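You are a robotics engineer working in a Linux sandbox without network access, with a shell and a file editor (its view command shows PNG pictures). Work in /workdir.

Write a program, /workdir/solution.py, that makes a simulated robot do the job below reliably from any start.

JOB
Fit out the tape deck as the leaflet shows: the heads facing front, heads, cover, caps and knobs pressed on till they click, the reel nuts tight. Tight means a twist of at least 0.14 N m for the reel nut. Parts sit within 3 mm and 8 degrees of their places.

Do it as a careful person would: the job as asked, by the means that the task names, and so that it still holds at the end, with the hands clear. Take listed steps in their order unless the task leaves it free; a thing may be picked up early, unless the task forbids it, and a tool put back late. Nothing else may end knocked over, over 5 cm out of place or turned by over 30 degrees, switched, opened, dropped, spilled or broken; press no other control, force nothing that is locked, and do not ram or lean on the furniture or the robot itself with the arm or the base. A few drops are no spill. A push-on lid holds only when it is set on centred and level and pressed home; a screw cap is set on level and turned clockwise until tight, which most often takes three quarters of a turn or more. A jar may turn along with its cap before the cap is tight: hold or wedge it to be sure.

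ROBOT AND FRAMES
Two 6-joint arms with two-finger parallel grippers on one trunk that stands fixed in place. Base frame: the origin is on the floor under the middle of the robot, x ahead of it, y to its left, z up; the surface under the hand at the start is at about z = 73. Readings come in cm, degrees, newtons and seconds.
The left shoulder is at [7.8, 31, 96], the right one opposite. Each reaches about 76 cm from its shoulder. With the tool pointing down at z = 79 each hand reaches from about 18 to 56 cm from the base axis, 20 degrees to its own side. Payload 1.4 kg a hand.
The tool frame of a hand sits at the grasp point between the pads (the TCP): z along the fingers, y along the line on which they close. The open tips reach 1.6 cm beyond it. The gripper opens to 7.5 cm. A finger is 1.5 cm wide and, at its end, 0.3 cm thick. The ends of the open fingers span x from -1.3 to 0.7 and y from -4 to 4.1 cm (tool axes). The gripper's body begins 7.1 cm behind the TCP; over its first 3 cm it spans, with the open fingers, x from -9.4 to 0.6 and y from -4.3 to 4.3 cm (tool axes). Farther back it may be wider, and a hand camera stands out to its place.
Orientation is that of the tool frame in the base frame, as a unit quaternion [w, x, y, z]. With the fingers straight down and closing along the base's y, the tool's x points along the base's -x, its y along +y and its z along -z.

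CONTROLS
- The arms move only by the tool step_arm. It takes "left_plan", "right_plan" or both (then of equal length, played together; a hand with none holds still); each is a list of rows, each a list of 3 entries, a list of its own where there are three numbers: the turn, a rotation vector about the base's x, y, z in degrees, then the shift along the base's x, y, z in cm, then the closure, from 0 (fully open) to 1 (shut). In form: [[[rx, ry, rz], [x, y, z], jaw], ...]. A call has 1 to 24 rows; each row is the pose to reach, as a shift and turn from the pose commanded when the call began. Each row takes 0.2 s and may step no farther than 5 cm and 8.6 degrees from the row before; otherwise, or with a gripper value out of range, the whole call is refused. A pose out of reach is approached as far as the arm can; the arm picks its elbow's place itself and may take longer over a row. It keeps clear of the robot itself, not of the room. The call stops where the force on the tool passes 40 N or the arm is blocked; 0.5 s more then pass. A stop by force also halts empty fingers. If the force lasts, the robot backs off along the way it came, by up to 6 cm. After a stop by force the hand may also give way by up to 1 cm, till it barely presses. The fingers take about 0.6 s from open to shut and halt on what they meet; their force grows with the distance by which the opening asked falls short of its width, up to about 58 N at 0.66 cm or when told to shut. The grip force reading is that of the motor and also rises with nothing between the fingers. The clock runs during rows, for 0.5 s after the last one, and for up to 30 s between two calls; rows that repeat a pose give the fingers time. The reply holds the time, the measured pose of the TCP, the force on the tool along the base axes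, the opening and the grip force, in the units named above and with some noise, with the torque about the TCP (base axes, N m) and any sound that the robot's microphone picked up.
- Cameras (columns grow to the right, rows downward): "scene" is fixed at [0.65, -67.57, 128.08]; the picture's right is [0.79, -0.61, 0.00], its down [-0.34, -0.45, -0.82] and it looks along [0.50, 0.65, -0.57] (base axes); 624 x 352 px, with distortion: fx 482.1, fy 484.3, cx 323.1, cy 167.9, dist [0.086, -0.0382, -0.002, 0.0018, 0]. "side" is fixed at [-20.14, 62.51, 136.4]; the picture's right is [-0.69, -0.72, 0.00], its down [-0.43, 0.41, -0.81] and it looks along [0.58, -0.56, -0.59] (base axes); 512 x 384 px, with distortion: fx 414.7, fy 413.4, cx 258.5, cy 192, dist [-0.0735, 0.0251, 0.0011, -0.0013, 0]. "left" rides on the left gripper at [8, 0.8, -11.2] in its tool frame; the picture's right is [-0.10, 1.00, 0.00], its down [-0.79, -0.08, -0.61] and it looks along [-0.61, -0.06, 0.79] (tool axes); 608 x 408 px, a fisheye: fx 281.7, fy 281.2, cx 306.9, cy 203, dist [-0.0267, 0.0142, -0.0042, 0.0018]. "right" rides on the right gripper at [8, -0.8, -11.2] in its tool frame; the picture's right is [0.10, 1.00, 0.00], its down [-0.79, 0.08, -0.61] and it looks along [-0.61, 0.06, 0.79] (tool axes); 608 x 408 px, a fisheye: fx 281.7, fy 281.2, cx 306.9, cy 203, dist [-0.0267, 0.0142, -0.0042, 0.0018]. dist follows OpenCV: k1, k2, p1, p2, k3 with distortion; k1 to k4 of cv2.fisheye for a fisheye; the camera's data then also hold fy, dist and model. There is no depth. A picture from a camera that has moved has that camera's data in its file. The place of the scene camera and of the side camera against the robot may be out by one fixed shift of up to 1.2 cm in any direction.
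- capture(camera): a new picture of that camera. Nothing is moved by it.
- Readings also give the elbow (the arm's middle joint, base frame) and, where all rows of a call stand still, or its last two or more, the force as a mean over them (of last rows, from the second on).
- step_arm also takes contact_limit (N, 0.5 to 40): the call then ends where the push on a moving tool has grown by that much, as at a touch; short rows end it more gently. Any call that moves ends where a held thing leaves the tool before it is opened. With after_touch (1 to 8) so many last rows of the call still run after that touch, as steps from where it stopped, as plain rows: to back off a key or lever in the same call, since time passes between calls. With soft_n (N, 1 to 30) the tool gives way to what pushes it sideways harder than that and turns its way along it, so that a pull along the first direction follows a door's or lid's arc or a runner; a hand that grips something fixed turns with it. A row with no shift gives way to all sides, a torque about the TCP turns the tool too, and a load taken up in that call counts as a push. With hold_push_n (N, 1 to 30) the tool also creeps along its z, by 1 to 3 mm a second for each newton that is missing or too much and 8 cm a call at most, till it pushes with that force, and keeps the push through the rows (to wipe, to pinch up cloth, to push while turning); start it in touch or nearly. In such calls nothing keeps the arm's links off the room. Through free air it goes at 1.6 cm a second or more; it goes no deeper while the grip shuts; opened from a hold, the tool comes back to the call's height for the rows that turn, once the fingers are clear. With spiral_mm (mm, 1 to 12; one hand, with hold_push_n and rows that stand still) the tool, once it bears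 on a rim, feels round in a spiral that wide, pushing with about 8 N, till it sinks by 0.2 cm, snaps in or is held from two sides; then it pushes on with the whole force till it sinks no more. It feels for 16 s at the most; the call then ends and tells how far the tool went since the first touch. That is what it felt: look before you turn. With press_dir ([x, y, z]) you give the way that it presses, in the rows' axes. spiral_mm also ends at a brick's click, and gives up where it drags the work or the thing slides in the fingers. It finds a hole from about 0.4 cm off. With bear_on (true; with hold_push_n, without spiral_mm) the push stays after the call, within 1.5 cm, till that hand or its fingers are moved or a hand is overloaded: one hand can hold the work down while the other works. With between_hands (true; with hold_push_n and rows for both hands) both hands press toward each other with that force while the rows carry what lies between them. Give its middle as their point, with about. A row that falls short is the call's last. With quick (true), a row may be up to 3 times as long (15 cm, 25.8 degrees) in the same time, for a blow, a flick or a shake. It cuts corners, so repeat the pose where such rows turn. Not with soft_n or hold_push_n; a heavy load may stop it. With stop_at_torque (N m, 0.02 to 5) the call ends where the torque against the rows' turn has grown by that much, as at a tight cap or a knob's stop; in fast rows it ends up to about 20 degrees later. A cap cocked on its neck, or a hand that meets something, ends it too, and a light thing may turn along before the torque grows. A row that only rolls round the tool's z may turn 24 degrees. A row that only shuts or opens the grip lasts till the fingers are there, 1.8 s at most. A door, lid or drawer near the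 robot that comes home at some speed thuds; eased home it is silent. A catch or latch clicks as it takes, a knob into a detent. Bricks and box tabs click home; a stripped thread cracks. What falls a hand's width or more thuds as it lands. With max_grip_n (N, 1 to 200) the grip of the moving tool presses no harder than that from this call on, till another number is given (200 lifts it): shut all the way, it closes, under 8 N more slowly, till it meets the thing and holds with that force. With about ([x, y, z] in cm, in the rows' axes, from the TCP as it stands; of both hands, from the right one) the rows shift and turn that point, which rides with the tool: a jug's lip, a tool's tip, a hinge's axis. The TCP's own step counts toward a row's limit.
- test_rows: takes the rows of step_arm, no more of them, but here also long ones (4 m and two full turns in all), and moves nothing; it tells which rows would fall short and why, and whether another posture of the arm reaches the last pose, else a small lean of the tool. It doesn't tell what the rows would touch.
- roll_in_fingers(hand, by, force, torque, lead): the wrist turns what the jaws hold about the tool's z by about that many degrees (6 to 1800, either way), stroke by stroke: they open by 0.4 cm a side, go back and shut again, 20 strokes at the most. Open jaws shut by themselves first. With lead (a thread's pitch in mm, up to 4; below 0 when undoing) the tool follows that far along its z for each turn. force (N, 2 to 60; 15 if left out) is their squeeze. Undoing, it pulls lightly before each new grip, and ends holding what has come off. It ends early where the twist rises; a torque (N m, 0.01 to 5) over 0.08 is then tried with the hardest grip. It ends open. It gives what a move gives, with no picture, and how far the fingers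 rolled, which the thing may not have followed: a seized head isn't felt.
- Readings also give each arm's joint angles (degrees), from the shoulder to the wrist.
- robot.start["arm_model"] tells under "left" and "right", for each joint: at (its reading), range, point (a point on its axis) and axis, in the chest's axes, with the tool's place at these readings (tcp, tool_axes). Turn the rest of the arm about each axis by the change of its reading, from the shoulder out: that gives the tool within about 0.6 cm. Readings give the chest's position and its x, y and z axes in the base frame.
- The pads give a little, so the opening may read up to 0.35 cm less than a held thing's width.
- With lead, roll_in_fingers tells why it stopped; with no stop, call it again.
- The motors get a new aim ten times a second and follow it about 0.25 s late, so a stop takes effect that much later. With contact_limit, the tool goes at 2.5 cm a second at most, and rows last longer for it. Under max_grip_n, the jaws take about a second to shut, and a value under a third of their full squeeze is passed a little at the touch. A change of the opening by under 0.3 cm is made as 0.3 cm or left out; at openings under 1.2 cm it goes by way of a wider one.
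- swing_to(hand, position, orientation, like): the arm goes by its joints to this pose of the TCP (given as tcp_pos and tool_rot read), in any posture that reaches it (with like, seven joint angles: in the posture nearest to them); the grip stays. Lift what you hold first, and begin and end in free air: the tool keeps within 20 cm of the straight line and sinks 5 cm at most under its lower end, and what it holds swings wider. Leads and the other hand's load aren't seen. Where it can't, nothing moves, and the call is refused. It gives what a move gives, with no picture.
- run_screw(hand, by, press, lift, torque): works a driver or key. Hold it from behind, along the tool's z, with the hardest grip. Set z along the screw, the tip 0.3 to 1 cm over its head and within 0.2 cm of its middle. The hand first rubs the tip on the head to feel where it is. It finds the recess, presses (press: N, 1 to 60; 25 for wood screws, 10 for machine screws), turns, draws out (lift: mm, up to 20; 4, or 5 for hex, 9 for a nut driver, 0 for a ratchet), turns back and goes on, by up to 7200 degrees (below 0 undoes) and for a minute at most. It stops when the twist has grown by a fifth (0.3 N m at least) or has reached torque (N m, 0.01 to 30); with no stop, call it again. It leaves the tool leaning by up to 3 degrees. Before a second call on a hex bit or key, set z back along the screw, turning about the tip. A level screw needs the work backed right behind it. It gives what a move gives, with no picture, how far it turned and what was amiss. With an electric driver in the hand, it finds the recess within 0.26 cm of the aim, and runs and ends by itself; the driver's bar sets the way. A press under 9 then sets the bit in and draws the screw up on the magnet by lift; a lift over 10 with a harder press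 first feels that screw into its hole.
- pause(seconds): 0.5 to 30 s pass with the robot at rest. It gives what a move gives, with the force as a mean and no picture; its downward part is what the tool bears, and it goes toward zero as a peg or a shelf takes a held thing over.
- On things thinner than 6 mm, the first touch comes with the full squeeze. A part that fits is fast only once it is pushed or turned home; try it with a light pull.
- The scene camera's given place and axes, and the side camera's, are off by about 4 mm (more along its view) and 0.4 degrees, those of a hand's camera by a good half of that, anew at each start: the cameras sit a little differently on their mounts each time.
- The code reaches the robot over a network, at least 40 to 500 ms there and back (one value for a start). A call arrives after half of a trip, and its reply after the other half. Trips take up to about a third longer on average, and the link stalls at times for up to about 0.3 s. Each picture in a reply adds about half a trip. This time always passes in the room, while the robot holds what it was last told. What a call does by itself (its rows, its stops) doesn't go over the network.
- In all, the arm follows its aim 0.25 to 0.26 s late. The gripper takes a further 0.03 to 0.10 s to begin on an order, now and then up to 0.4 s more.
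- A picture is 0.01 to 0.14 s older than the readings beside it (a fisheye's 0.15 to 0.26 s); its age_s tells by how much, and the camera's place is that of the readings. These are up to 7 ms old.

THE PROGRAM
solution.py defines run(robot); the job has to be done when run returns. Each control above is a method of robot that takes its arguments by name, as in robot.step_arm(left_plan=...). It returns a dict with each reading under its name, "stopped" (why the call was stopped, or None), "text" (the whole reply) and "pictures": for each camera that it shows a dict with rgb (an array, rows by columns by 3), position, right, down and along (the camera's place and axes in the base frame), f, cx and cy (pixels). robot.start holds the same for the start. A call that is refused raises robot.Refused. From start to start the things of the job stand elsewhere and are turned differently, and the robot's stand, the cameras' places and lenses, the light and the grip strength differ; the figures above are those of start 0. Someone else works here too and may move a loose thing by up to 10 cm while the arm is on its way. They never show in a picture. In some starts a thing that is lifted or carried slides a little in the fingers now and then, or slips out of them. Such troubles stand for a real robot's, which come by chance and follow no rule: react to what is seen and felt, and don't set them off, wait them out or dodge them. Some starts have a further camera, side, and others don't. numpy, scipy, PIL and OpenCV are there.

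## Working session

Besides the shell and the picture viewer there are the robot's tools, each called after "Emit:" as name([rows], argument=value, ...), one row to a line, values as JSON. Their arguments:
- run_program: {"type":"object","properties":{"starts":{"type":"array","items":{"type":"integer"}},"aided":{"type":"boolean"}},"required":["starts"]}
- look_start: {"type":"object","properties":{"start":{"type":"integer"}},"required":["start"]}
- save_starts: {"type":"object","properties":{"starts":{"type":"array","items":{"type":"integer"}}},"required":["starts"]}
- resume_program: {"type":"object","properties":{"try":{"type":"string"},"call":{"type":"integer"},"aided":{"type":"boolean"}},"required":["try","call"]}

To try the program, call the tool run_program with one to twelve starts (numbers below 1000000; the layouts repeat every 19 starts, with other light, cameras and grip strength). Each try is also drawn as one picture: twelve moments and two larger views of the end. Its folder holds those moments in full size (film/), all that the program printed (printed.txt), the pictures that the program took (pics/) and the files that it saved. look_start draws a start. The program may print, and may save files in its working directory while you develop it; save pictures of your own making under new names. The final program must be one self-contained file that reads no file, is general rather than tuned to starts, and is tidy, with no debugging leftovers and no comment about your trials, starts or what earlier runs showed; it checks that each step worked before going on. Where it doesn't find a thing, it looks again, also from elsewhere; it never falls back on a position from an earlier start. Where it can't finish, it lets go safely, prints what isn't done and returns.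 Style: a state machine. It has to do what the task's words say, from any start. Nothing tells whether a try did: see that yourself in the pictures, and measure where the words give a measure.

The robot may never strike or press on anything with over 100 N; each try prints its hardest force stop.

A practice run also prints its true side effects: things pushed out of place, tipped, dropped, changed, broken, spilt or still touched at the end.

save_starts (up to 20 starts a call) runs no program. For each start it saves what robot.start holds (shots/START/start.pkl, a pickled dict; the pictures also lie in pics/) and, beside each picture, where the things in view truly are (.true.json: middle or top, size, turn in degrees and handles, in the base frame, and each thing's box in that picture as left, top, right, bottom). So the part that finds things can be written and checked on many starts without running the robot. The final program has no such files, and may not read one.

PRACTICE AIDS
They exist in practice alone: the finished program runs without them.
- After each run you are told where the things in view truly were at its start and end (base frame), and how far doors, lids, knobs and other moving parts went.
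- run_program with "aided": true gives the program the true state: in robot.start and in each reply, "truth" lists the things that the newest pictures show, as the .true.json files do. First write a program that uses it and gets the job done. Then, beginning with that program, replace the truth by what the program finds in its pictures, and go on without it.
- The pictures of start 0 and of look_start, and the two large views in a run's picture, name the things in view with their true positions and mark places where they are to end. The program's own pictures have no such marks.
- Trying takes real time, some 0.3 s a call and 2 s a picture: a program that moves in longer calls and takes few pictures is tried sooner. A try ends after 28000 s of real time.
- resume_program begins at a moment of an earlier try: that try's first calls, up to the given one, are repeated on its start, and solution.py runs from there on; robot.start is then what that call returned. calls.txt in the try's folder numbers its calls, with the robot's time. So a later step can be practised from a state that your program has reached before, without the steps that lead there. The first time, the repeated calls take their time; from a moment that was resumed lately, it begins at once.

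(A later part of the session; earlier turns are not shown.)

View /workdir/v/a.png

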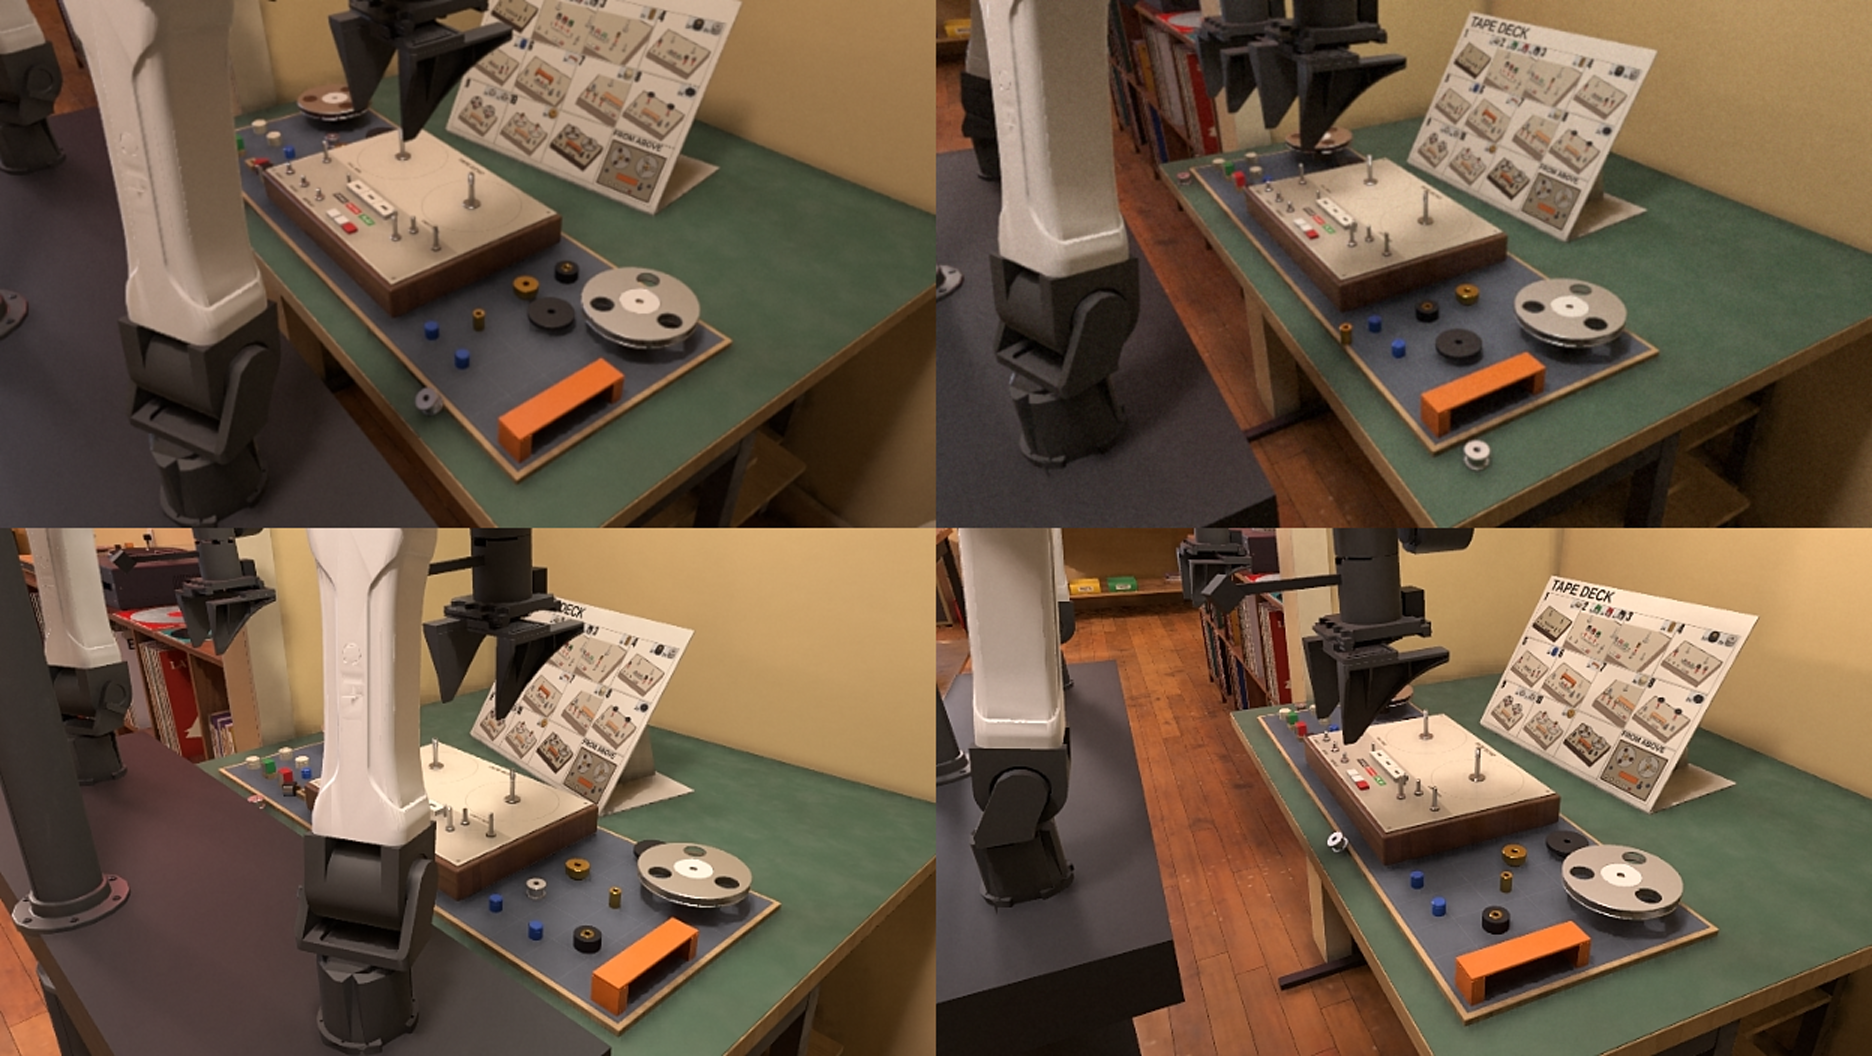

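```bash
cd /workdir; python3 - <<'E'
import pickle,json,glob
for s in range(19):
    seen={}
    for f in glob.glob(f'shots/{s}/pics/*.true.json'):
        for t in json.load(open(f))['things']:
            seen[(t['name'],tuple(t['centre']))]=t
    d=pickle.load(open(f'shots/{s}/start.pkl','rb'))
    print('==',s,d['left_tcp_pos'],d['right_tcp_pos'],d['chest position'],list(d['pictures']))
    print('   '+'; '.join(f"{k[0]} {k[1][0]},{k[1][1]},{k[1][2]} y{int(t['yaw'])}"+(f" T{t['tilt']}" if t['tilt'] else '') for k,t in sorted(seen.items())))
E
```

```text
== 0 [27.42, 44.13, 97.59] [29.12, -16.28, 103.1] [-0.0, 0.01, 95.99] ['scene', 'right', 'left', 'side']
   capstan sleeve 38.7,-16.6,75.0 y85; control knob 39.9,41.5,74.7 y-90; control knob 39.9,47.3,74.7 y-90; empty tape reel 52.4,-27.8,77.7 y-90; full tape reel 52.4,43.2,77.7 y-90; guide roller 27.7,-22.9,74.2 y-114 T28; guide roller 47.4,35.3,74.7 y56; pinch roller 53.2,-15.5,74.7 y0; reel nut 46.9,-15.1,74.7 y-90; reel nut 46.9,30.5,74.7 y-90; reel table 45.9,-20.8,74.7 y85; reel table 54.4,31.2,74.7 y-90; roller cap 33.7,-20.3,74.7 y-90; roller cap 33.7,-14.5,74.7 y-90; roller cap 39.9,35.7,74.7 y-90; tape deck 44.4,7.7,78.7 y-90
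== 1 [31.24, 11.72, 97.76] [29.34, -15.96, 101.9] [0.0, 0.01, 95.99] ['scene', 'right', 'left', 'side']
   capstan sleeve 34.6,-15.0,75.0 y58; control knob 43.1,39.9,74.7 y141; control knob 44.9,47.3,74.7 y-90; empty tape reel 57.4,-27.8,77.7 y-90; full tape reel 57.4,43.2,77.7 y-90; guide roller 31.6,46.0,73.8 y113; guide roller 37.2,-37.8,73.8 y51; pinch roller 45.6,-15.4,74.7 y78; reel nut 51.9,-15.1,74.7 y-90; reel nut 51.9,30.5,74.7 y-90; reel table 44.7,-23.7,74.7 y119; reel table 59.6,34.5,74.7 y7; roller cap 38.7,-20.3,74.7 y-90; roller cap 38.7,-14.5,74.7 y-90; roller cap 43.6,35.1,74.7 y-89; tape deck 49.4,7.7,78.7 y-90
== 2 [27.68, 43.74, 97.52] [29.73, -15.08, 101.2] [-0.01, 0.01, 96.0] ['scene', 'right', 'left', 'side']
   capstan sleeve 44.9,-22.5,75.0 y-52; control knob 39.9,41.5,74.7 y-90; control knob 39.9,47.3,74.7 y-90; empty tape reel 52.4,-27.8,77.7 y-90; full tape reel 52.4,43.2,77.7 y-90; guide roller 27.4,33.6,73.8 y-35; guide roller 39.9,-14.5,74.7 y-90; pinch roller 36.6,-25.2,74.7 y24; reel nut 46.9,-15.1,74.7 y-90; reel nut 47.3,31.8,74.7 y13; reel table 54.0,32.0,74.7 y-156; reel table 57.4,-19.3,74.7 y85; roller cap 33.7,-20.3,74.7 y-90; roller cap 34.2,-13.4,74.7 y46; roller cap 38.1,37.0,74.7 y-124; tape deck 44.4,7.7,78.7 y-90
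== 3 [30.51, 38.1, 97.4] [34.1, -31.66, 97.75] [-0.0, 0.01, 96.0] ['scene', 'right', 'left', 'side']
   capstan sleeve 52.8,-34.8,75.0 y83; control knob 49.9,26.5,74.7 y-90; control knob 49.9,32.3,74.7 y-90; empty tape reel 62.4,-42.8,77.7 y-90; full tape reel 62.4,28.2,77.7 y-90; guide roller 38.0,-16.7,74.3 y-112 T33; guide roller 48.2,37.1,73.8 y94; pinch roller 48.3,-40.0,74.7 y-30; reel nut 56.9,-30.1,74.7 y-90; reel nut 56.9,15.5,74.7 y-90; reel table 64.4,-30.8,74.7 y-90; reel table 64.4,16.2,74.7 y-90; roller cap 43.7,-35.3,74.7 y-90; roller cap 43.7,-29.5,74.7 y-90; roller cap 49.9,20.7,74.7 y-90; tape deck 54.4,-7.3,78.7 y-90
== 4 [27.51, 44.12, 102.61] [29.16, -16.19, 100.01] [-0.01, -0.01, 96.0] ['scene', 'right', 'left', 'side']
   capstan sleeve 54.0,-23.6,75.0 y-140; control knob 49.9,41.5,74.7 y-90; control knob 49.9,47.3,74.7 y-90; empty tape reel 62.4,-27.8,77.7 y-90; full tape reel 62.4,43.2,77.7 y-90; guide roller 49.9,-14.5,74.7 y-90; guide roller 49.9,29.9,74.7 y-90; pinch roller 38.1,-19.6,74.4 y102 T28; reel nut 55.4,31.1,74.7 y66; reel nut 56.9,-15.1,74.7 y-90; reel table 64.4,-15.8,74.7 y-90; reel table 66.5,33.9,74.7 y166; roller cap 43.7,-14.5,74.7 y-90; roller cap 45.3,-21.6,74.7 y142; roller cap 48.7,37.0,74.7 y-49; tape deck 54.4,7.7,78.7 y-90
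== 5 [29.66, 39.92, 97.41] [29.54, -26.24, 97.72] [-0.0, -0.02, 96.0] ['scene', 'right', 'left', 'side']
   capstan sleeve 55.5,-34.1,75.0 y-51; control knob 49.9,31.5,74.7 y-90; control knob 49.9,37.3,74.7 y-90; empty tape reel 62.4,-37.8,77.7 y-90; full tape reel 62.4,33.2,77.7 y-90; guide roller 37.3,14.0,73.8 y27; guide roller 37.7,-23.7,73.8 y-14; pinch roller 38.1,-37.0,74.4 y-103 T28; reel nut 56.9,-25.1,74.7 y-90; reel nut 56.9,20.5,74.7 y-90; reel table 64.4,21.2,74.7 y-90; reel table 64.7,-28.2,74.7 y72; roller cap 42.1,-23.5,74.7 y-33; roller cap 43.7,-30.3,74.7 y-90; roller cap 49.9,25.7,74.7 y-90; tape deck 54.4,-2.3,78.7 y-90
== 6 [28.01, 43.15, 97.48] [30.08, -14.54, 101.72] [-0.01, -0.0, 95.99] ['scene', 'right', 'left', 'side']
   capstan sleeve 33.5,-27.2,75.0 y160; control knob 41.4,48.9,74.7 y-34; control knob 41.5,40.4,74.7 y-161; empty tape reel 52.4,-27.8,77.7 y-90; full tape reel 52.4,43.2,77.7 y-90; guide roller 26.8,-20.5,73.8 y49; guide roller 46.6,35.6,74.7 y134; pinch roller 42.2,-16.4,74.7 y165; reel nut 46.9,-15.1,74.7 y-90; reel nut 46.9,30.5,74.7 y-90; reel table 54.4,31.2,74.7 y-90; reel table 54.6,-18.6,74.7 y-118; roller cap 33.7,-14.5,74.7 y-90; roller cap 35.0,-20.3,74.7 y-159; roller cap 41.8,35.3,74.7 y-86; tape deck 44.4,7.7,78.7 y-90
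== 7 [30.72, 37.39, 97.63] [32.28, -35.91, 97.73] [0.01, 0.0, 96.01] ['scene', 'right', 'left', 'side']
   capstan sleeve 46.4,-43.2,75.0 y152; control knob 48.8,33.6,74.7 y145; control knob 49.9,26.5,74.7 y-90; empty tape reel 62.4,-42.8,77.7 y-90; full tape reel 62.4,28.2,77.7 y-90; guide roller 36.6,29.3,74.1 y91 T90; guide roller 49.9,-29.5,74.7 y-90; pinch roller 42.1,-40.8,74.7 y93; reel nut 56.9,-30.1,74.7 y-90; reel nut 56.9,15.5,74.7 y-90; reel table 63.4,19.5,74.7 y-10; reel table 66.1,-33.5,74.7 y-43; roller cap 43.7,-35.3,74.7 y-90; roller cap 43.7,-29.5,74.7 y-90; roller cap 47.9,22.2,74.7 y54; tape deck 54.4,-7.3,78.7 y-90
== 8 [28.27, 43.32, 97.72] [33.05, -21.54, 97.86] [0.0, -0.0, 95.99] ['scene', 'right', 'left', 'side']
   capstan sleeve 43.6,-21.6,75.0 y-174; control knob 34.9,41.5,74.7 y-90; control knob 34.9,47.3,74.7 y-90; empty tape reel 47.4,-27.8,77.7 y-90; full tape reel 47.4,43.2,77.7 y-90; guide roller 33.0,-13.6,74.7 y-129; guide roller 40.4,49.7,74.7 y-15; pinch roller 39.3,-27.4,74.7 y-84; reel nut 41.0,29.0,74.7 y17; reel nut 41.9,-15.1,74.7 y-90; reel table 49.4,-15.8,74.7 y-90; reel table 51.1,28.6,74.7 y-130; roller cap 27.6,-19.5,74.7 y71; roller cap 28.7,-14.5,74.7 y-90; roller cap 34.9,35.7,74.7 y-90; tape deck 38.9,6.6,78.7 y1
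== 9 [30.76, 37.37, 97.53] [28.74, -27.03, 102.24] [0.0, 0.01, 96.01] ['scene', 'right', 'left', 'side']
   capstan sleeve 39.6,-40.8,75.0 y16; control knob 49.9,26.5,74.7 y-90; control knob 49.9,32.3,74.7 y-90; empty tape reel 62.4,-42.8,77.7 y-90; full tape reel 62.4,28.2,77.7 y-90; guide roller 37.6,-4.3,73.8 y-149; guide roller 37.8,27.5,74.2 y115 T27; pinch roller 54.4,-35.5,74.7 y-125; reel nut 56.9,-30.1,74.7 y-90; reel nut 56.9,15.5,74.7 y-90; reel table 64.4,16.2,74.7 y-90; reel table 64.5,-32.0,74.7 y-62; roller cap 43.7,-35.3,74.7 y-90; roller cap 43.7,-29.5,74.7 y-90; roller cap 48.5,20.2,74.7 y35; tape deck 54.4,-7.3,78.7 y-90
== 10 [30.02, 39.47, 97.58] [27.4, -28.39, 97.71] [0.0, -0.01, 96.01] ['scene', 'right', 'left', 'side']
   capstan sleeve 45.9,-28.4,75.0 y81; control knob 41.2,33.7,74.7 y98; control knob 41.5,39.4,74.7 y104; empty tape reel 55.1,-37.3,77.7 y-90; full tape reel 55.7,33.7,77.7 y-90; guide roller 45.4,-48.3,73.8 y-134; guide roller 47.0,33.9,74.7 y9; pinch roller 37.5,-37.1,74.7 y-22; reel nut 49.6,-25.9,74.7 y-178; reel nut 50.1,21.0,74.7 y-90; reel table 57.6,21.6,74.7 y-90; reel table 59.7,-28.6,74.7 y-168; roller cap 36.5,-23.9,74.7 y-90; roller cap 37.5,-31.5,74.7 y-146; roller cap 43.1,26.3,74.7 y-90; tape deck 47.4,-1.8,78.7 y-90
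== 11 [29.63, 15.31, 100.96] [30.04, -14.61, 97.75] [-0.02, 0.01, 95.98] ['scene', 'right', 'left', 'side']
   capstan sleeve 35.4,-19.2,75.0 y119; control knob 44.9,46.5,74.7 y-90; control knob 45.8,51.7,74.7 y-59; empty tape reel 57.4,-22.8,77.7 y-90; full tape reel 57.4,48.2,77.7 y-90; guide roller 33.0,-2.4,74.3 y-148 T32; guide roller 49.6,46.3,74.7 y174; pinch roller 49.6,-18.2,74.7 y-176; reel nut 50.2,34.4,74.7 y-61; reel nut 50.6,-11.9,74.7 y-97; reel table 59.4,-10.8,74.7 y-90; reel table 59.4,36.2,74.7 y-90; roller cap 38.7,-9.5,74.7 y-90; roller cap 39.6,-16.3,74.7 y38; roller cap 44.9,40.7,74.7 y-90; tape deck 49.4,12.7,78.7 y-90
== 12 [30.1, 39.1, 99.88] [30.66, -24.92, 97.82] [-0.0, -0.01, 96.01] ['scene', 'right', 'left', 'side']
   capstan sleeve 26.5,-33.9,75.0 y-85; control knob 33.8,43.7,74.7 y54; control knob 34.9,36.5,74.7 y-90; empty tape reel 47.4,-32.8,77.7 y-90; full tape reel 47.4,38.2,77.7 y-90; guide roller 27.7,48.6,73.8 y92; guide roller 39.7,-43.1,73.8 y-99; pinch roller 36.6,-24.7,74.7 y102; reel nut 41.9,-20.1,74.7 y-90; reel nut 41.9,25.5,74.7 y-90; reel table 50.8,-23.9,74.7 y-74; reel table 51.2,22.1,74.7 y112; roller cap 27.6,-26.6,74.7 y151; roller cap 28.7,-19.5,74.7 y-90; roller cap 34.9,30.7,74.7 y-90; tape deck 38.8,0.5,78.7 y177
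== 13 [27.52, 43.84, 101.02] [28.67, -17.0, 101.38] [-0.01, -0.0, 96.0] ['scene', 'right', 'left', 'side']
   capstan sleeve 29.6,-17.6,75.0 y88; control knob 39.9,41.5,74.7 y-90; control knob 39.9,47.3,74.7 y-90; empty tape reel 52.4,-27.8,77.7 y-90; full tape reel 52.4,43.2,77.7 y-90; guide roller 27.8,-2.6,74.2 y-82 T27; guide roller 29.1,53.3,73.8 y0; pinch roller 48.9,-36.2,74.4 y100 T26; reel nut 46.0,28.5,74.7 y95; reel nut 46.9,-15.1,74.7 y-90; reel table 39.6,-19.7,74.7 y29; reel table 52.9,33.5,74.7 y-35; roller cap 33.4,-21.3,74.7 y15; roller cap 33.7,-14.5,74.7 y-90; roller cap 39.9,35.7,74.7 y-90; tape deck 44.4,7.7,78.7 y-90
== 14 [31.03, 12.18, 97.77] [33.99, -20.14, 97.75] [0.01, 0.0, 96.0] ['scene', 'right', 'left', 'side']
   capstan sleeve 45.3,-19.7,75.0 y175; control knob 39.9,47.3,74.7 y-90; control knob 40.3,39.8,74.7 y84; empty tape reel 52.4,-27.8,77.7 y-90; full tape reel 52.4,43.2,77.7 y-90; guide roller 26.5,-0.9,73.8 y70; guide roller 27.0,49.4,73.8 y92; pinch roller 36.3,-18.6,74.7 y-156; reel nut 46.9,-15.1,74.7 y-90; reel nut 46.9,30.5,74.7 y-90; reel table 54.4,-15.8,74.7 y-90; reel table 54.4,31.2,74.7 y-90; roller cap 31.7,-19.6,74.7 y81; roller cap 33.7,-14.5,74.7 y-90; roller cap 39.1,34.2,74.7 y42; tape deck 44.4,7.7,78.7 y-90
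== 15 [26.13, 45.66, 102.01] [25.73, -46.42, 97.55] [0.01, 0.01, 96.0] ['scene', 'right', 'left', 'side']
   capstan sleeve 53.0,-22.1,75.0 y-138; control knob 49.9,46.5,74.7 y-90; control knob 49.9,52.3,74.7 y-90; empty tape reel 62.4,-22.8,77.7 y-90; full tape reel 62.4,48.2,77.7 y-90; guide roller 36.8,46.3,73.8 y100; guide roller 37.1,-8.3,73.8 y-174; pinch roller 46.5,-20.2,74.7 y166; reel nut 56.9,-10.1,74.7 y-90; reel nut 56.9,35.5,74.7 y-90; reel table 63.6,-11.4,74.7 y78; reel table 64.4,36.2,74.7 y-90; roller cap 43.7,-15.3,74.7 y-90; roller cap 43.7,-9.5,74.7 y-90; roller cap 49.9,40.7,74.7 y-90; tape deck 54.4,12.7,78.7 y-90
== 16 [29.43, 40.41, 97.61] [32.21, -22.78, 97.74] [0.01, 0.01, 95.98] ['scene', 'right', 'left', 'side']
   capstan sleeve 49.3,-25.4,75.0 y-104; control knob 49.9,37.3,74.7 y-90; control knob 51.1,31.0,74.7 y-170; empty tape reel 62.4,-37.8,77.7 y-90; full tape reel 62.4,33.2,77.7 y-90; guide roller 36.6,32.3,73.8 y89; guide roller 39.1,-47.6,73.8 y-176; pinch roller 38.2,-32.9,74.4 y47 T31; reel nut 56.9,-25.1,74.7 y-90; reel nut 56.9,20.5,74.7 y-90; reel table 64.4,21.2,74.7 y-90; reel table 66.7,-27.4,74.7 y-75; roller cap 43.7,-24.5,74.7 y-90; roller cap 44.2,-31.9,74.7 y-178; roller cap 51.7,23.8,74.7 y100; tape deck 54.4,-2.3,78.7 y-90
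== 17 [28.66, 42.94, 97.66] [35.48, -26.86, 97.76] [-0.02, 0.01, 96.02] ['scene', 'right', 'left', 'side']
   capstan sleeve 44.6,-21.1,75.0 y-30; control knob 54.9,36.5,74.7 y-90; control knob 54.9,42.3,74.7 y-90; empty tape reel 67.4,-32.8,77.7 y-90; full tape reel 67.4,38.2,77.7 y-90; guide roller 41.6,-27.8,73.8 y172; guide roller 43.0,43.0,74.3 y-156 T32; pinch roller 49.3,-31.1,74.7 y58; reel nut 60.0,-22.0,74.7 y61; reel nut 61.9,25.5,74.7 y-90; reel table 69.4,-20.8,74.7 y-90; reel table 70.2,28.6,74.7 y179; roller cap 48.7,-25.3,74.7 y-90; roller cap 48.7,-19.5,74.7 y-90; roller cap 54.9,30.7,74.7 y-90; tape deck 59.4,2.7,78.7 y-90
== 18 [30.06, 14.7, 97.72] [30.76, -13.24, 97.79] [0.02, -0.02, 96.0] ['scene', 'right', 'left', 'side']
   capstan sleeve 52.6,-31.3,74.1 y59; control knob 44.9,46.5,74.7 y-90; control knob 44.9,52.3,74.7 y-90; empty tape reel 57.4,-22.8,77.7 y-90; full tape reel 57.4,48.2,77.7 y-90; guide roller 31.8,-30.0,73.8 y-128; guide roller 32.0,52.6,74.1 y95 T90; pinch roller 57.7,-31.2,74.3 y-108 T25; reel nut 52.4,-11.3,74.7 y166; reel nut 53.5,35.9,74.7 y1; reel table 59.4,36.2,74.7 y-90; reel table 59.8,-12.9,74.7 y26; roller cap 38.7,-15.3,74.7 y-90; roller cap 38.7,-9.5,74.7 y-90; roller cap 44.9,40.7,74.7 y-90; tape deck 49.4,12.7,78.7 y-90
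```

Emit:
look_start(start=3)

```text
time: 0.0
left_tcp_pos: [30.51, 38.1, 97.4]
left_tool_rot: [-0.004, -0.002, 1.0, 0.003]
left_ft_force: [1.2, -0.9, 0.1]
left_wrist_torque: [-0.01, -0.01, 0.01]
left_gripper_width: 7.5
left_grip_force: 0.1
left_joint angles: [-15.4, 6.4, 0.0, 99.3, 74.7, 90.5, -15.2]
left_elbow: [10.8, 31.29, 122.2]
right_tcp_pos: [34.1, -31.66, 97.75]
right_tool_rot: [0.002, -0.002, 1.0, 0.003]
right_ft_force: [-0.7, -0.7, -0.6]
right_wrist_torque: [0.03, 0.0, 0.03]
right_gripper_width: 7.5
right_grip_force: 0.1
right_joint angles: [-3.0, 11.5, 0.0, 92.5, 75.9, 89.7, -3.2]
right_elbow: [13.19, -30.39, 121.89]
chest position: [-0.0, 0.01, 96.0]
chest axes: [[1.0, 0.0, 0.0], [0.0, 1.0, 0.0], [0.0, 0.0, 1.0]]
pictures: runs/002_start3/pics/000_scene.png, runs/002_start3/pics/000_right.png, runs/002_start3/pics/000_left.png, runs/002_start3/pics/000_side.png
```

```bash
cd /workdir; python3 - <<'E'
import cv2, numpy as np, pickle
ims=[]
for s in [8,12,17,18,7,13]:
    d=pickle.load(open(f'shots/{s}/start.pkl','rb'))
    im=d['pictures']['scene']['rgb'][:,:,::-1]
    print(im.shape, d['pictures']['scene']['position'])
    ims.append(im)
im=np.vstack([np.hstack(ims[:2]),np.hstack(ims[2:4]),np.hstack(ims[4:])])
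cv2.imwrite('v/a.png',cv2.resize(im,None,fx=1.3,fy=1.3,interpolation=cv2.INTER_CUBIC))
E
```

```text
(352, 624, 3) [  3.47  93.37 124.56]
(352, 624, 3) [ 13.43 -85.83 119.93]
(352, 624, 3) [ 52.15 -83.41 129.19]
(352, 624, 3) [ -2.99  95.24 114.27]
(352, 624, 3) [  2.1  -83.38 108.89]
(352, 624, 3) [-19.49 120.61 129.89]
```

View /workdir/v/a.png

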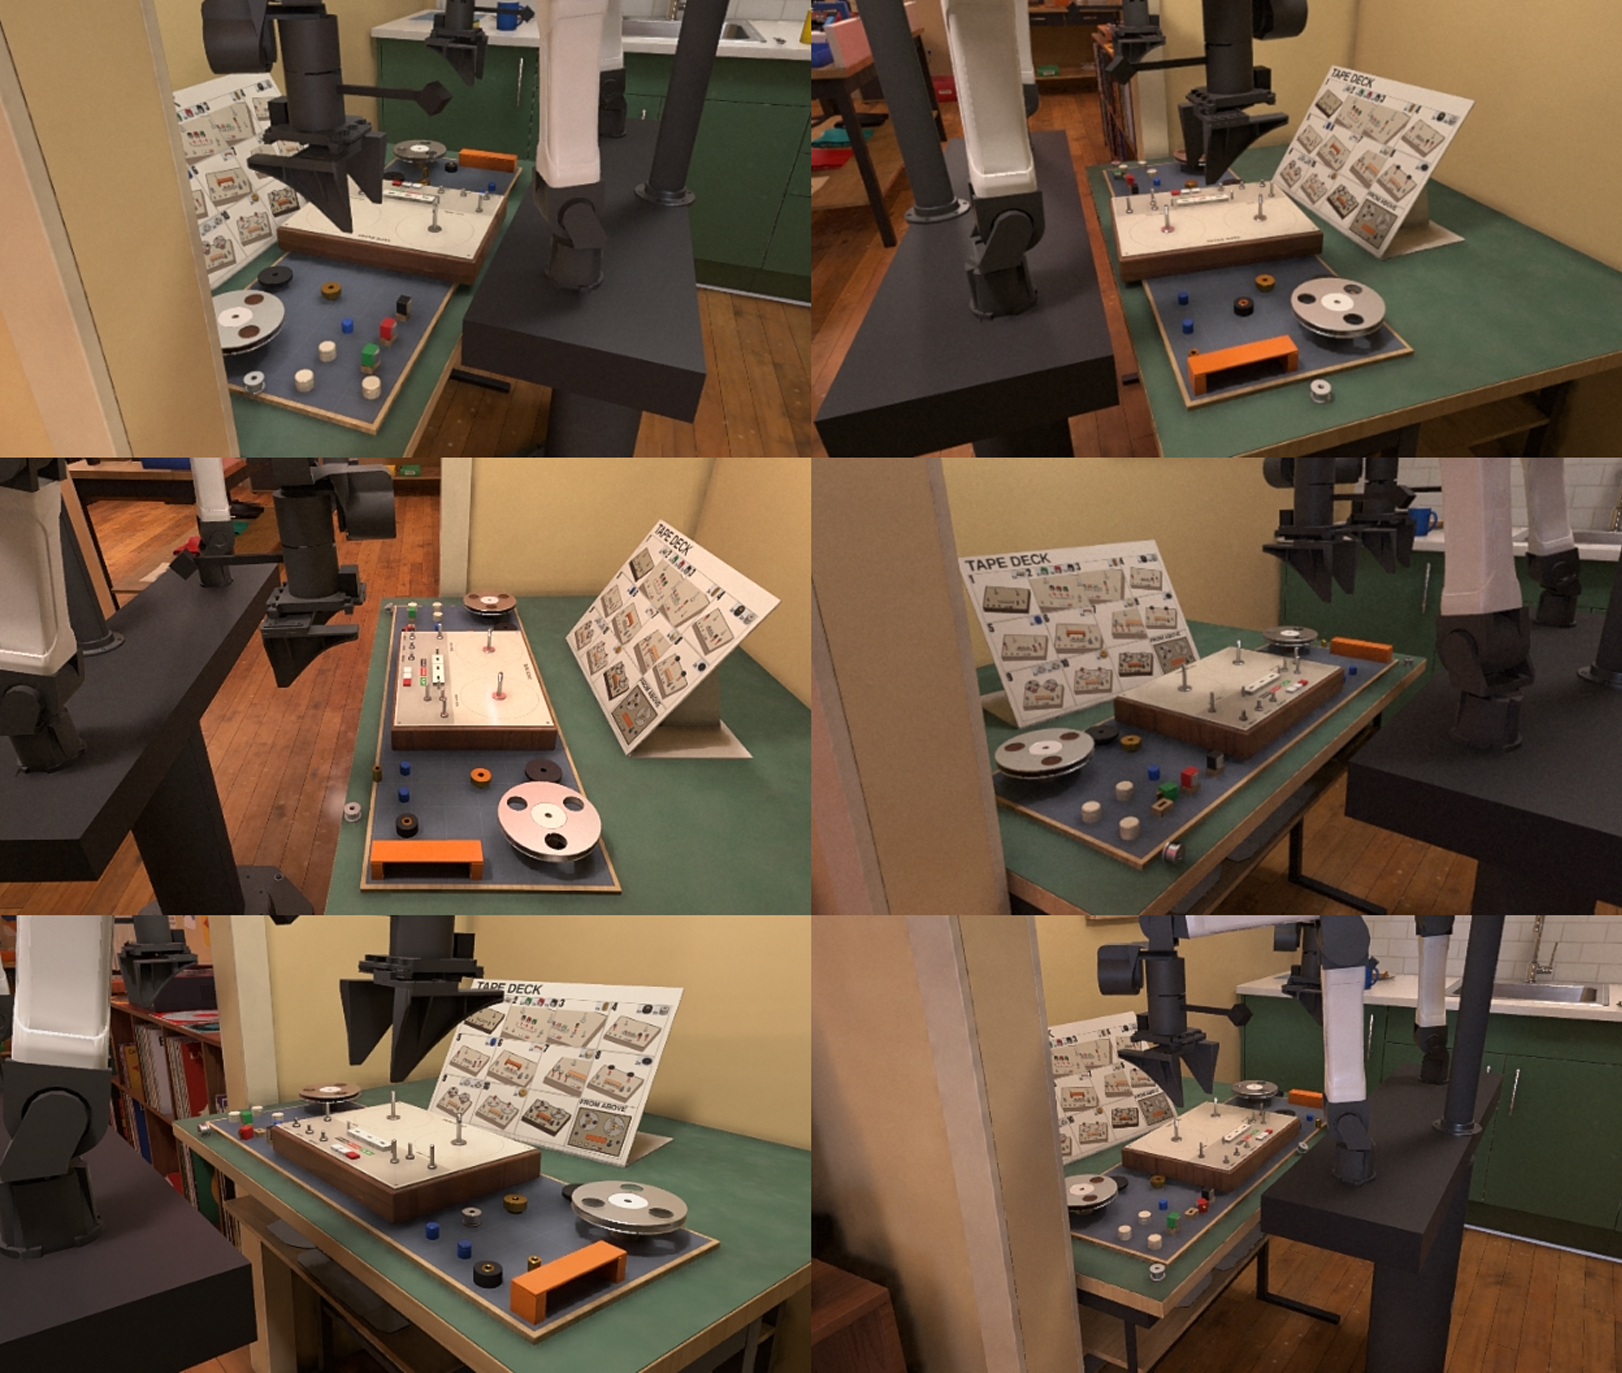

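```bash
cd /workdir; mkdir -p dev; cat > dev/base.py <<'E'
import numpy as np, pickle, os, sys, time
from scipy.spatial.transform import Rotation as Rot
def q2R(q): return Rot.from_quat([q[1],q[2],q[3],q[0]]).as_matrix()
def R2q(R):
    q=Rot.from_matrix(R).as_quat(); return [float(q[3]),float(q[0]),float(q[1]),float(q[2])]
def rv(v): return Rot.from_rotvec(np.radians(v)).as_matrix()
DOWN=np.diag([-1.,1,-1])
class Arm:
    def __init__(s,robot,side):
        s.r=robot; s.side=side; st=robot.start
        s.p=np.array(st[side+'_tcp_pos'],float); s.R=q2R(st[side+'_tool_rot']); s.jaw=0.; s.last=st
    def go(s,p=None,R=None,jaw=None,step=4.,turn=8.,**kw):
        p=s.p if p is None else np.array(p,float); R=s.R if R is None else R
        jaw=s.jaw if jaw is None else jaw
        while True:
            d=p-s.p; w=np.degrees(Rot.from_matrix(R@s.R.T).as_rotvec())
            n=max(1,int(np.ceil(max(np.linalg.norm(d)/step,np.linalg.norm(w)/turn))))
            m=min(n,24)
            rows=[[list(map(float,w*k/n)),list(map(float,d*k/n)),float(jaw)] for k in range(1,m+1)]
            o=s.r.step_arm(**{s.side+'_plan':rows},**kw)
            s.p=s.p+d*m/n; s.R=rv(w*m/n)@s.R; s.jaw=jaw; s.last=o
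            if m==n or o['stopped']: break
        Rm=q2R(o[s.side+'_tool_rot'])
        print(s.side,'t',o['time'],'cmd',s.p.round(2),'err',(np.array(o[s.side+'_tcp_pos'])-s.p).round(2),np.degrees(Rot.from_matrix(Rm@s.R.T).as_rotvec()).round(1),'F',o[s.side+'_ft_force'],'q',o[s.side+'_joint angles'],'w',o[s.side+'_gripper_width'],o['stopped'])
        return o
E
cat > /tmp/e1.py <<'E'
def run(robot):
    print(os.getcwd(), os.path.exists('/workdir/dev'), sys.version)
    print([m for m in dir(robot) if not m.startswith('_')])
    A=Arm(robot,'right'); L=Arm(robot,'left')
    o=A.go([35,-5,100],DOWN)
    print(o['text']); print(list(o.keys()), list(o['pictures']))
    o=robot.capture(camera='right'); print(o['text']); print(list(o.keys()))
    o=A.go([52,0,103],rv([0,-50,0])@DOWN); robot.capture(camera='right'); robot.capture(camera='scene')
    o=A.go([58,6,105],rv([0,-50,0])@DOWN); robot.capture(camera='right'); robot.capture(camera='scene')
    o=A.go([58,-4,105],rv([0,-50,0])@DOWN); robot.capture(camera='right')
    o=A.go([58,14,105],rv([0,-50,0])@DOWN); robot.capture(camera='right')
    o=A.go([50,7,98],DOWN); robot.capture(camera='right')
    o=A.go([44,7,88],DOWN); robot.capture(camera='right'); robot.capture(camera='scene')
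E
cat dev/base.py /tmp/e1.py > solution.py
```

```text
(no output)
```

Emit:
run_program(starts=[0], aided=true)

```text
start 0: the program ran to its end; ended at 15 s after 17 calls; force stops 0; side effects: none; picture: runs/003_start0/film.png
truly, at the start (base frame, cm): tape deck middle [44.4, 7.7, 78.7], turned -90.0 degrees; reel table middle [54.4, 31.2, 74.7], turned -90.0 degrees; full tape reel middle [52.4, 43.2, 77.7], turned -90.0 degrees; reel table middle [45.9, -20.8, 74.7], turned 85.0 degrees; empty tape reel middle [52.4, -27.8, 77.7], turned -90.0 degrees; guide roller middle [47.4, 35.3, 74.7], turned 56.0 degrees; guide roller middle [27.7, -22.9, 74.2], turned -114.0 degrees; pinch roller middle [53.2, -15.5, 74.7], turned 0.0 degrees; capstan sleeve middle [38.7, -16.6, 75.0], turned 85.0 degrees; reel nut middle [46.9, 30.5, 74.7], turned -90.0 degrees; reel nut middle [46.9, -15.1, 74.7], turned -90.0 degrees; roller cap middle [39.9, 35.7, 74.7], turned -90.0 degrees; roller cap middle [33.7, -14.5, 74.7], turned -90.0 degrees; roller cap middle [33.7, -20.3, 74.7], turned -90.0 degrees; control knob middle [39.9, 41.5, 74.7], turned -90.0 degrees; control knob middle [39.9, 47.3, 74.7], turned -90.0 degrees
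truly, at the end (base frame, cm): tape deck middle [44.4, 7.7, 78.7], turned -90.0 degrees; reel table middle [54.4, 31.2, 74.7], turned -90.0 degrees; full tape reel middle [52.4, 43.2, 77.7], turned -90.0 degrees; reel table middle [45.9, -20.8, 74.7], turned 85.0 degrees; empty tape reel middle [52.4, -27.8, 77.7], turned -90.0 degrees; guide roller middle [47.4, 35.3, 74.7], turned 56.0 degrees; guide roller middle [27.7, -22.9, 74.2], turned -114.0 degrees; pinch roller middle [53.2, -15.5, 74.7], turned 0.0 degrees; capstan sleeve middle [38.7, -16.6, 75.0], turned 85.0 degrees; reel nut middle [46.9, 30.5, 74.7], turned -90.0 degrees; reel nut middle [46.9, -15.1, 74.7], turned -90.0 degrees; roller cap middle [39.9, 35.7, 74.7], turned -90.0 degrees; roller cap middle [33.7, -14.5, 74.7], turned -90.0 degrees; roller cap middle [33.7, -20.3, 74.7], turned -90.0 degrees; control knob middle [39.9, 41.5, 74.7], turned -90.0 degrees; control knob middle [39.9, 47.3, 74.7], turned -90.0 degrees
md [ 35.  -5. 100.] err [-1.55 -2.78  0.77] [ 0.5 -0.5  0.3] F [-4.1, -3.5, -2.5] q [34.8, 26.9, 0.0, 64.8, 87.7, 89.8, 34.5] w 7.5 None
time: 1.6
left_tcp_pos: [27.41, 44.15, 97.59]
left_tool_rot: [0.0, -0.003, 1.0, 0.004]
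left_ft_force: [0.9, 0.9, 0.1]
left_wrist_torque: [0.0, 0.03, 0.04]
left_gripper_width: 7.5
left_grip_force: 0.0
left_joint angles: [-28.5, 4.6, 0.0, 100.8, 74.4, 90.5, -28.1]
left_elbow: [9.6, 32.0, 122.3]
right_tcp_pos: [33.45, -7.78, 100.77]
right_tool_rot: [0.004, -0.003, 1.0, 0.004]
right_ft_force: [-4.1, -3.5, -2.5]
right_wrist_torque: [0.06, 0.02, 0.03]
right_gripper_width: 7.5
right_grip_force: 0.0
right_joint angles: [34.8, 26.9, 0.0, 64.8, 87.7, 89.8, 34.5]
right_elbow: [17.39, -21.99, 119.5]
right hand out of reach, approached as far as the arm can: row 4 (row 4: joint 4 at its end (1 is at the shoulder); short by 3.3 cm and 0.0 degrees)
right joints allow a turn about the tool's z of: [80.0, -10.0]
chest position: [-0.0, 0.01, 95.99]
chest axes: [[1.0, 0.0, 0.0], [0.0, 1.0, 0.0], [0.0, 0.0, 1.0]]
['stopped', 'text', 'time', 'left_tcp_pos', 'left_tool_rot', 'left_ft_force', 'left_wrist_torque', 'left_gripper_width', 'left_grip_force', 'left_joint angles', 'left_elbow', 'right_tcp_pos', 'right_tool_rot', 'right_ft_force', 'right_wrist_torque', 'right_gripper_width', 'right_grip_force', 'right_joint angles', 'right_elbow', 'right hand out of reach, approached as far as the arm can', "right joints allow a turn about the tool's z of", 'chest position', 'chest axes', 'truth', 'pictures'] []
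taken
['stopped', 'text', 'taken', 'truth', 'pictures']
right t 4.1 cmd [ 52.   0. 103.] err [-1.64 -2.99  0.56] [0.6 0.2 0. ] F [-2.8, -2.3, -1.2] q [37.9, 26.2, 0.0, 69.9, 40.6, 117.6, 27.0] w 7.5 None
right t 6.3 cmd [ 58.   6. 105.] err [-2.99 -4.44  0.61] [ 0.9 -0.8  0.3] F [-0.5, -1.4, 0.9] q [38.8, 53.5, 0.0, 18.9, 63.4, 118.3, 27.1] w 7.5 None
right t 8.5 cmd [ 58.  -4. 105.] err [-3.   -4.36 -0.25] [ 0.2 -0.4 -0.2] F [5.6, 4.0, 2.8] q [29.0, 28.0, 0.0, 65.4, 40.0, 112.0, 19.8] w 7.5 None
right t 10.3 cmd [ 58.  14. 105.] err [ -2.96 -12.32   0.54] [ 0.6 -0.9  0.7] F [-0.8, -1.9, -1.0] q [38.9, 54.7, 0.0, 16.6, 64.4, 118.4, 26.8] w 7.5 None
right t 11.8 cmd [50.  7. 98.] err [ 4.76 -5.69  6.8 ] [  0.1 -49.2   0.4] F [-1.0, -0.9, -1.1] q [38.7, 54.9, 0.0, 17.0, 65.8, 118.0, 27.3] w 7.5 None
right t 13.7 cmd [44.  7. 88.] err [ 4.49 -5.78  6.36] [  0.4 -48.6   0.6] F [4.3, 4.9, 0.9] q [43.4, 31.2, 0.0, 82.2, 26.7, 120.5, 31.4] w 7.5 None
```

```bash
cd /workdir; ls runs/003_start0 runs/003_start0/*/; head -c 600 runs/003_start0/printed.txt; cat runs/003_start0/calls.txt | cut -c1-200; python3 - <<'E'
import cv2, numpy as np,glob
fs=sorted(glob.glob('runs/003_start0/pics/*right.png'))
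print(fs)
ims=[cv2.imread(f)[::-1,::-1] for f in fs[-6:]]
im=np.vstack([np.hstack(ims[:2]),np.hstack(ims[2:4]),np.hstack(ims[4:])])
cv2.imwrite('v/a.png',cv2.resize(im,None,fx=1.3,fy=1.3,interpolation=cv2.INTER_CUBIC))
E
```

```text
runs/003_start0:
calls.txt
film
film.png
pics
printed.txt
solution.py

runs/003_start0/film/:
00_0s.png
01_0s.png
02_5s.png
03_5s.png
04_7s.png
05_7s.png
06_12s.png
07_12s.png
08_14s.png
09_14s.png
10_15s.png
11_15s.png

runs/003_start0/pics/:
000_left.json
000_left.png
000_right.json
000_right.png
000_scene.json
000_scene.png
000_side.json
000_side.png
002_right.json
002_right.png
004_right.json
004_right.png
005_scene.json
005_scene.png
007_right.json
007_right.png
008_scene.json
008_scene.png
010_right.json
010_right.png
012_right.json
012_right.png
014_right.json
014_right.png
017_right.json
017_right.png
018_scene.json
018_scene.png
/workdir/runs/003_start0 True 3.13.15 (main, Aug  5 2026, 12:25:43) [GCC 15.3.0]
['Refused', 'start']
right t 1.6 cmd [ 35.  -5. 100.] err [-1.55 -2.78  0.77] [ 0.5 -0.5  0.3] F [-4.1, -3.5, -2.5] q [34.8, 26.9, 0.0, 64.8, 87.7, 89.8, 34.5] w 7.5 None
time: 1.6
left_tcp_pos: [27.41, 44.15, 97.59]
left_tool_rot: [0.0, -0.003, 1.0, 0.004]
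left_ft_force: [0.9, 0.9, 0.1]
left_wrist_torque: [0.0, 0.03, 0.04]
left_gripper_width: 7.5
left_grip_force: 0.0
left_joint angles: [-28.5, 4.6, 0.0, 100.8, 74.4, 90.5, -28.1]
left_elbow: [9.6, 32.0, 122.3]
right_tcp_pos: [33.45, -7.78, 100.77]
right_tool_rot: 1 1.6 s step_arm
2 1.8 s capture
3 4.1 s step_arm
4 4.4 s capture
5 4.8 s capture
6 6.3 s step_arm
7 6.6 s capture
8 7.0 s capture
9 8.5 s step_arm
10 8.8 s capture
11 10.3 s step_arm
12 10.6 s capture
13 11.8 s step_arm
14 12.0 s capture
15 13.7 s step_arm
16 14.0 s capture
17 14.4 s capture
['runs/003_start0/pics/000_right.png', 'runs/003_start0/pics/002_right.png', 'runs/003_start0/pics/004_right.png', 'runs/003_start0/pics/007_right.png', 'runs/003_start0/pics/010_right.png', 'runs/003_start0/pics/012_right.png', 'runs/003_start0/pics/014_right.png', 'runs/003_start0/pics/017_right.png']
```

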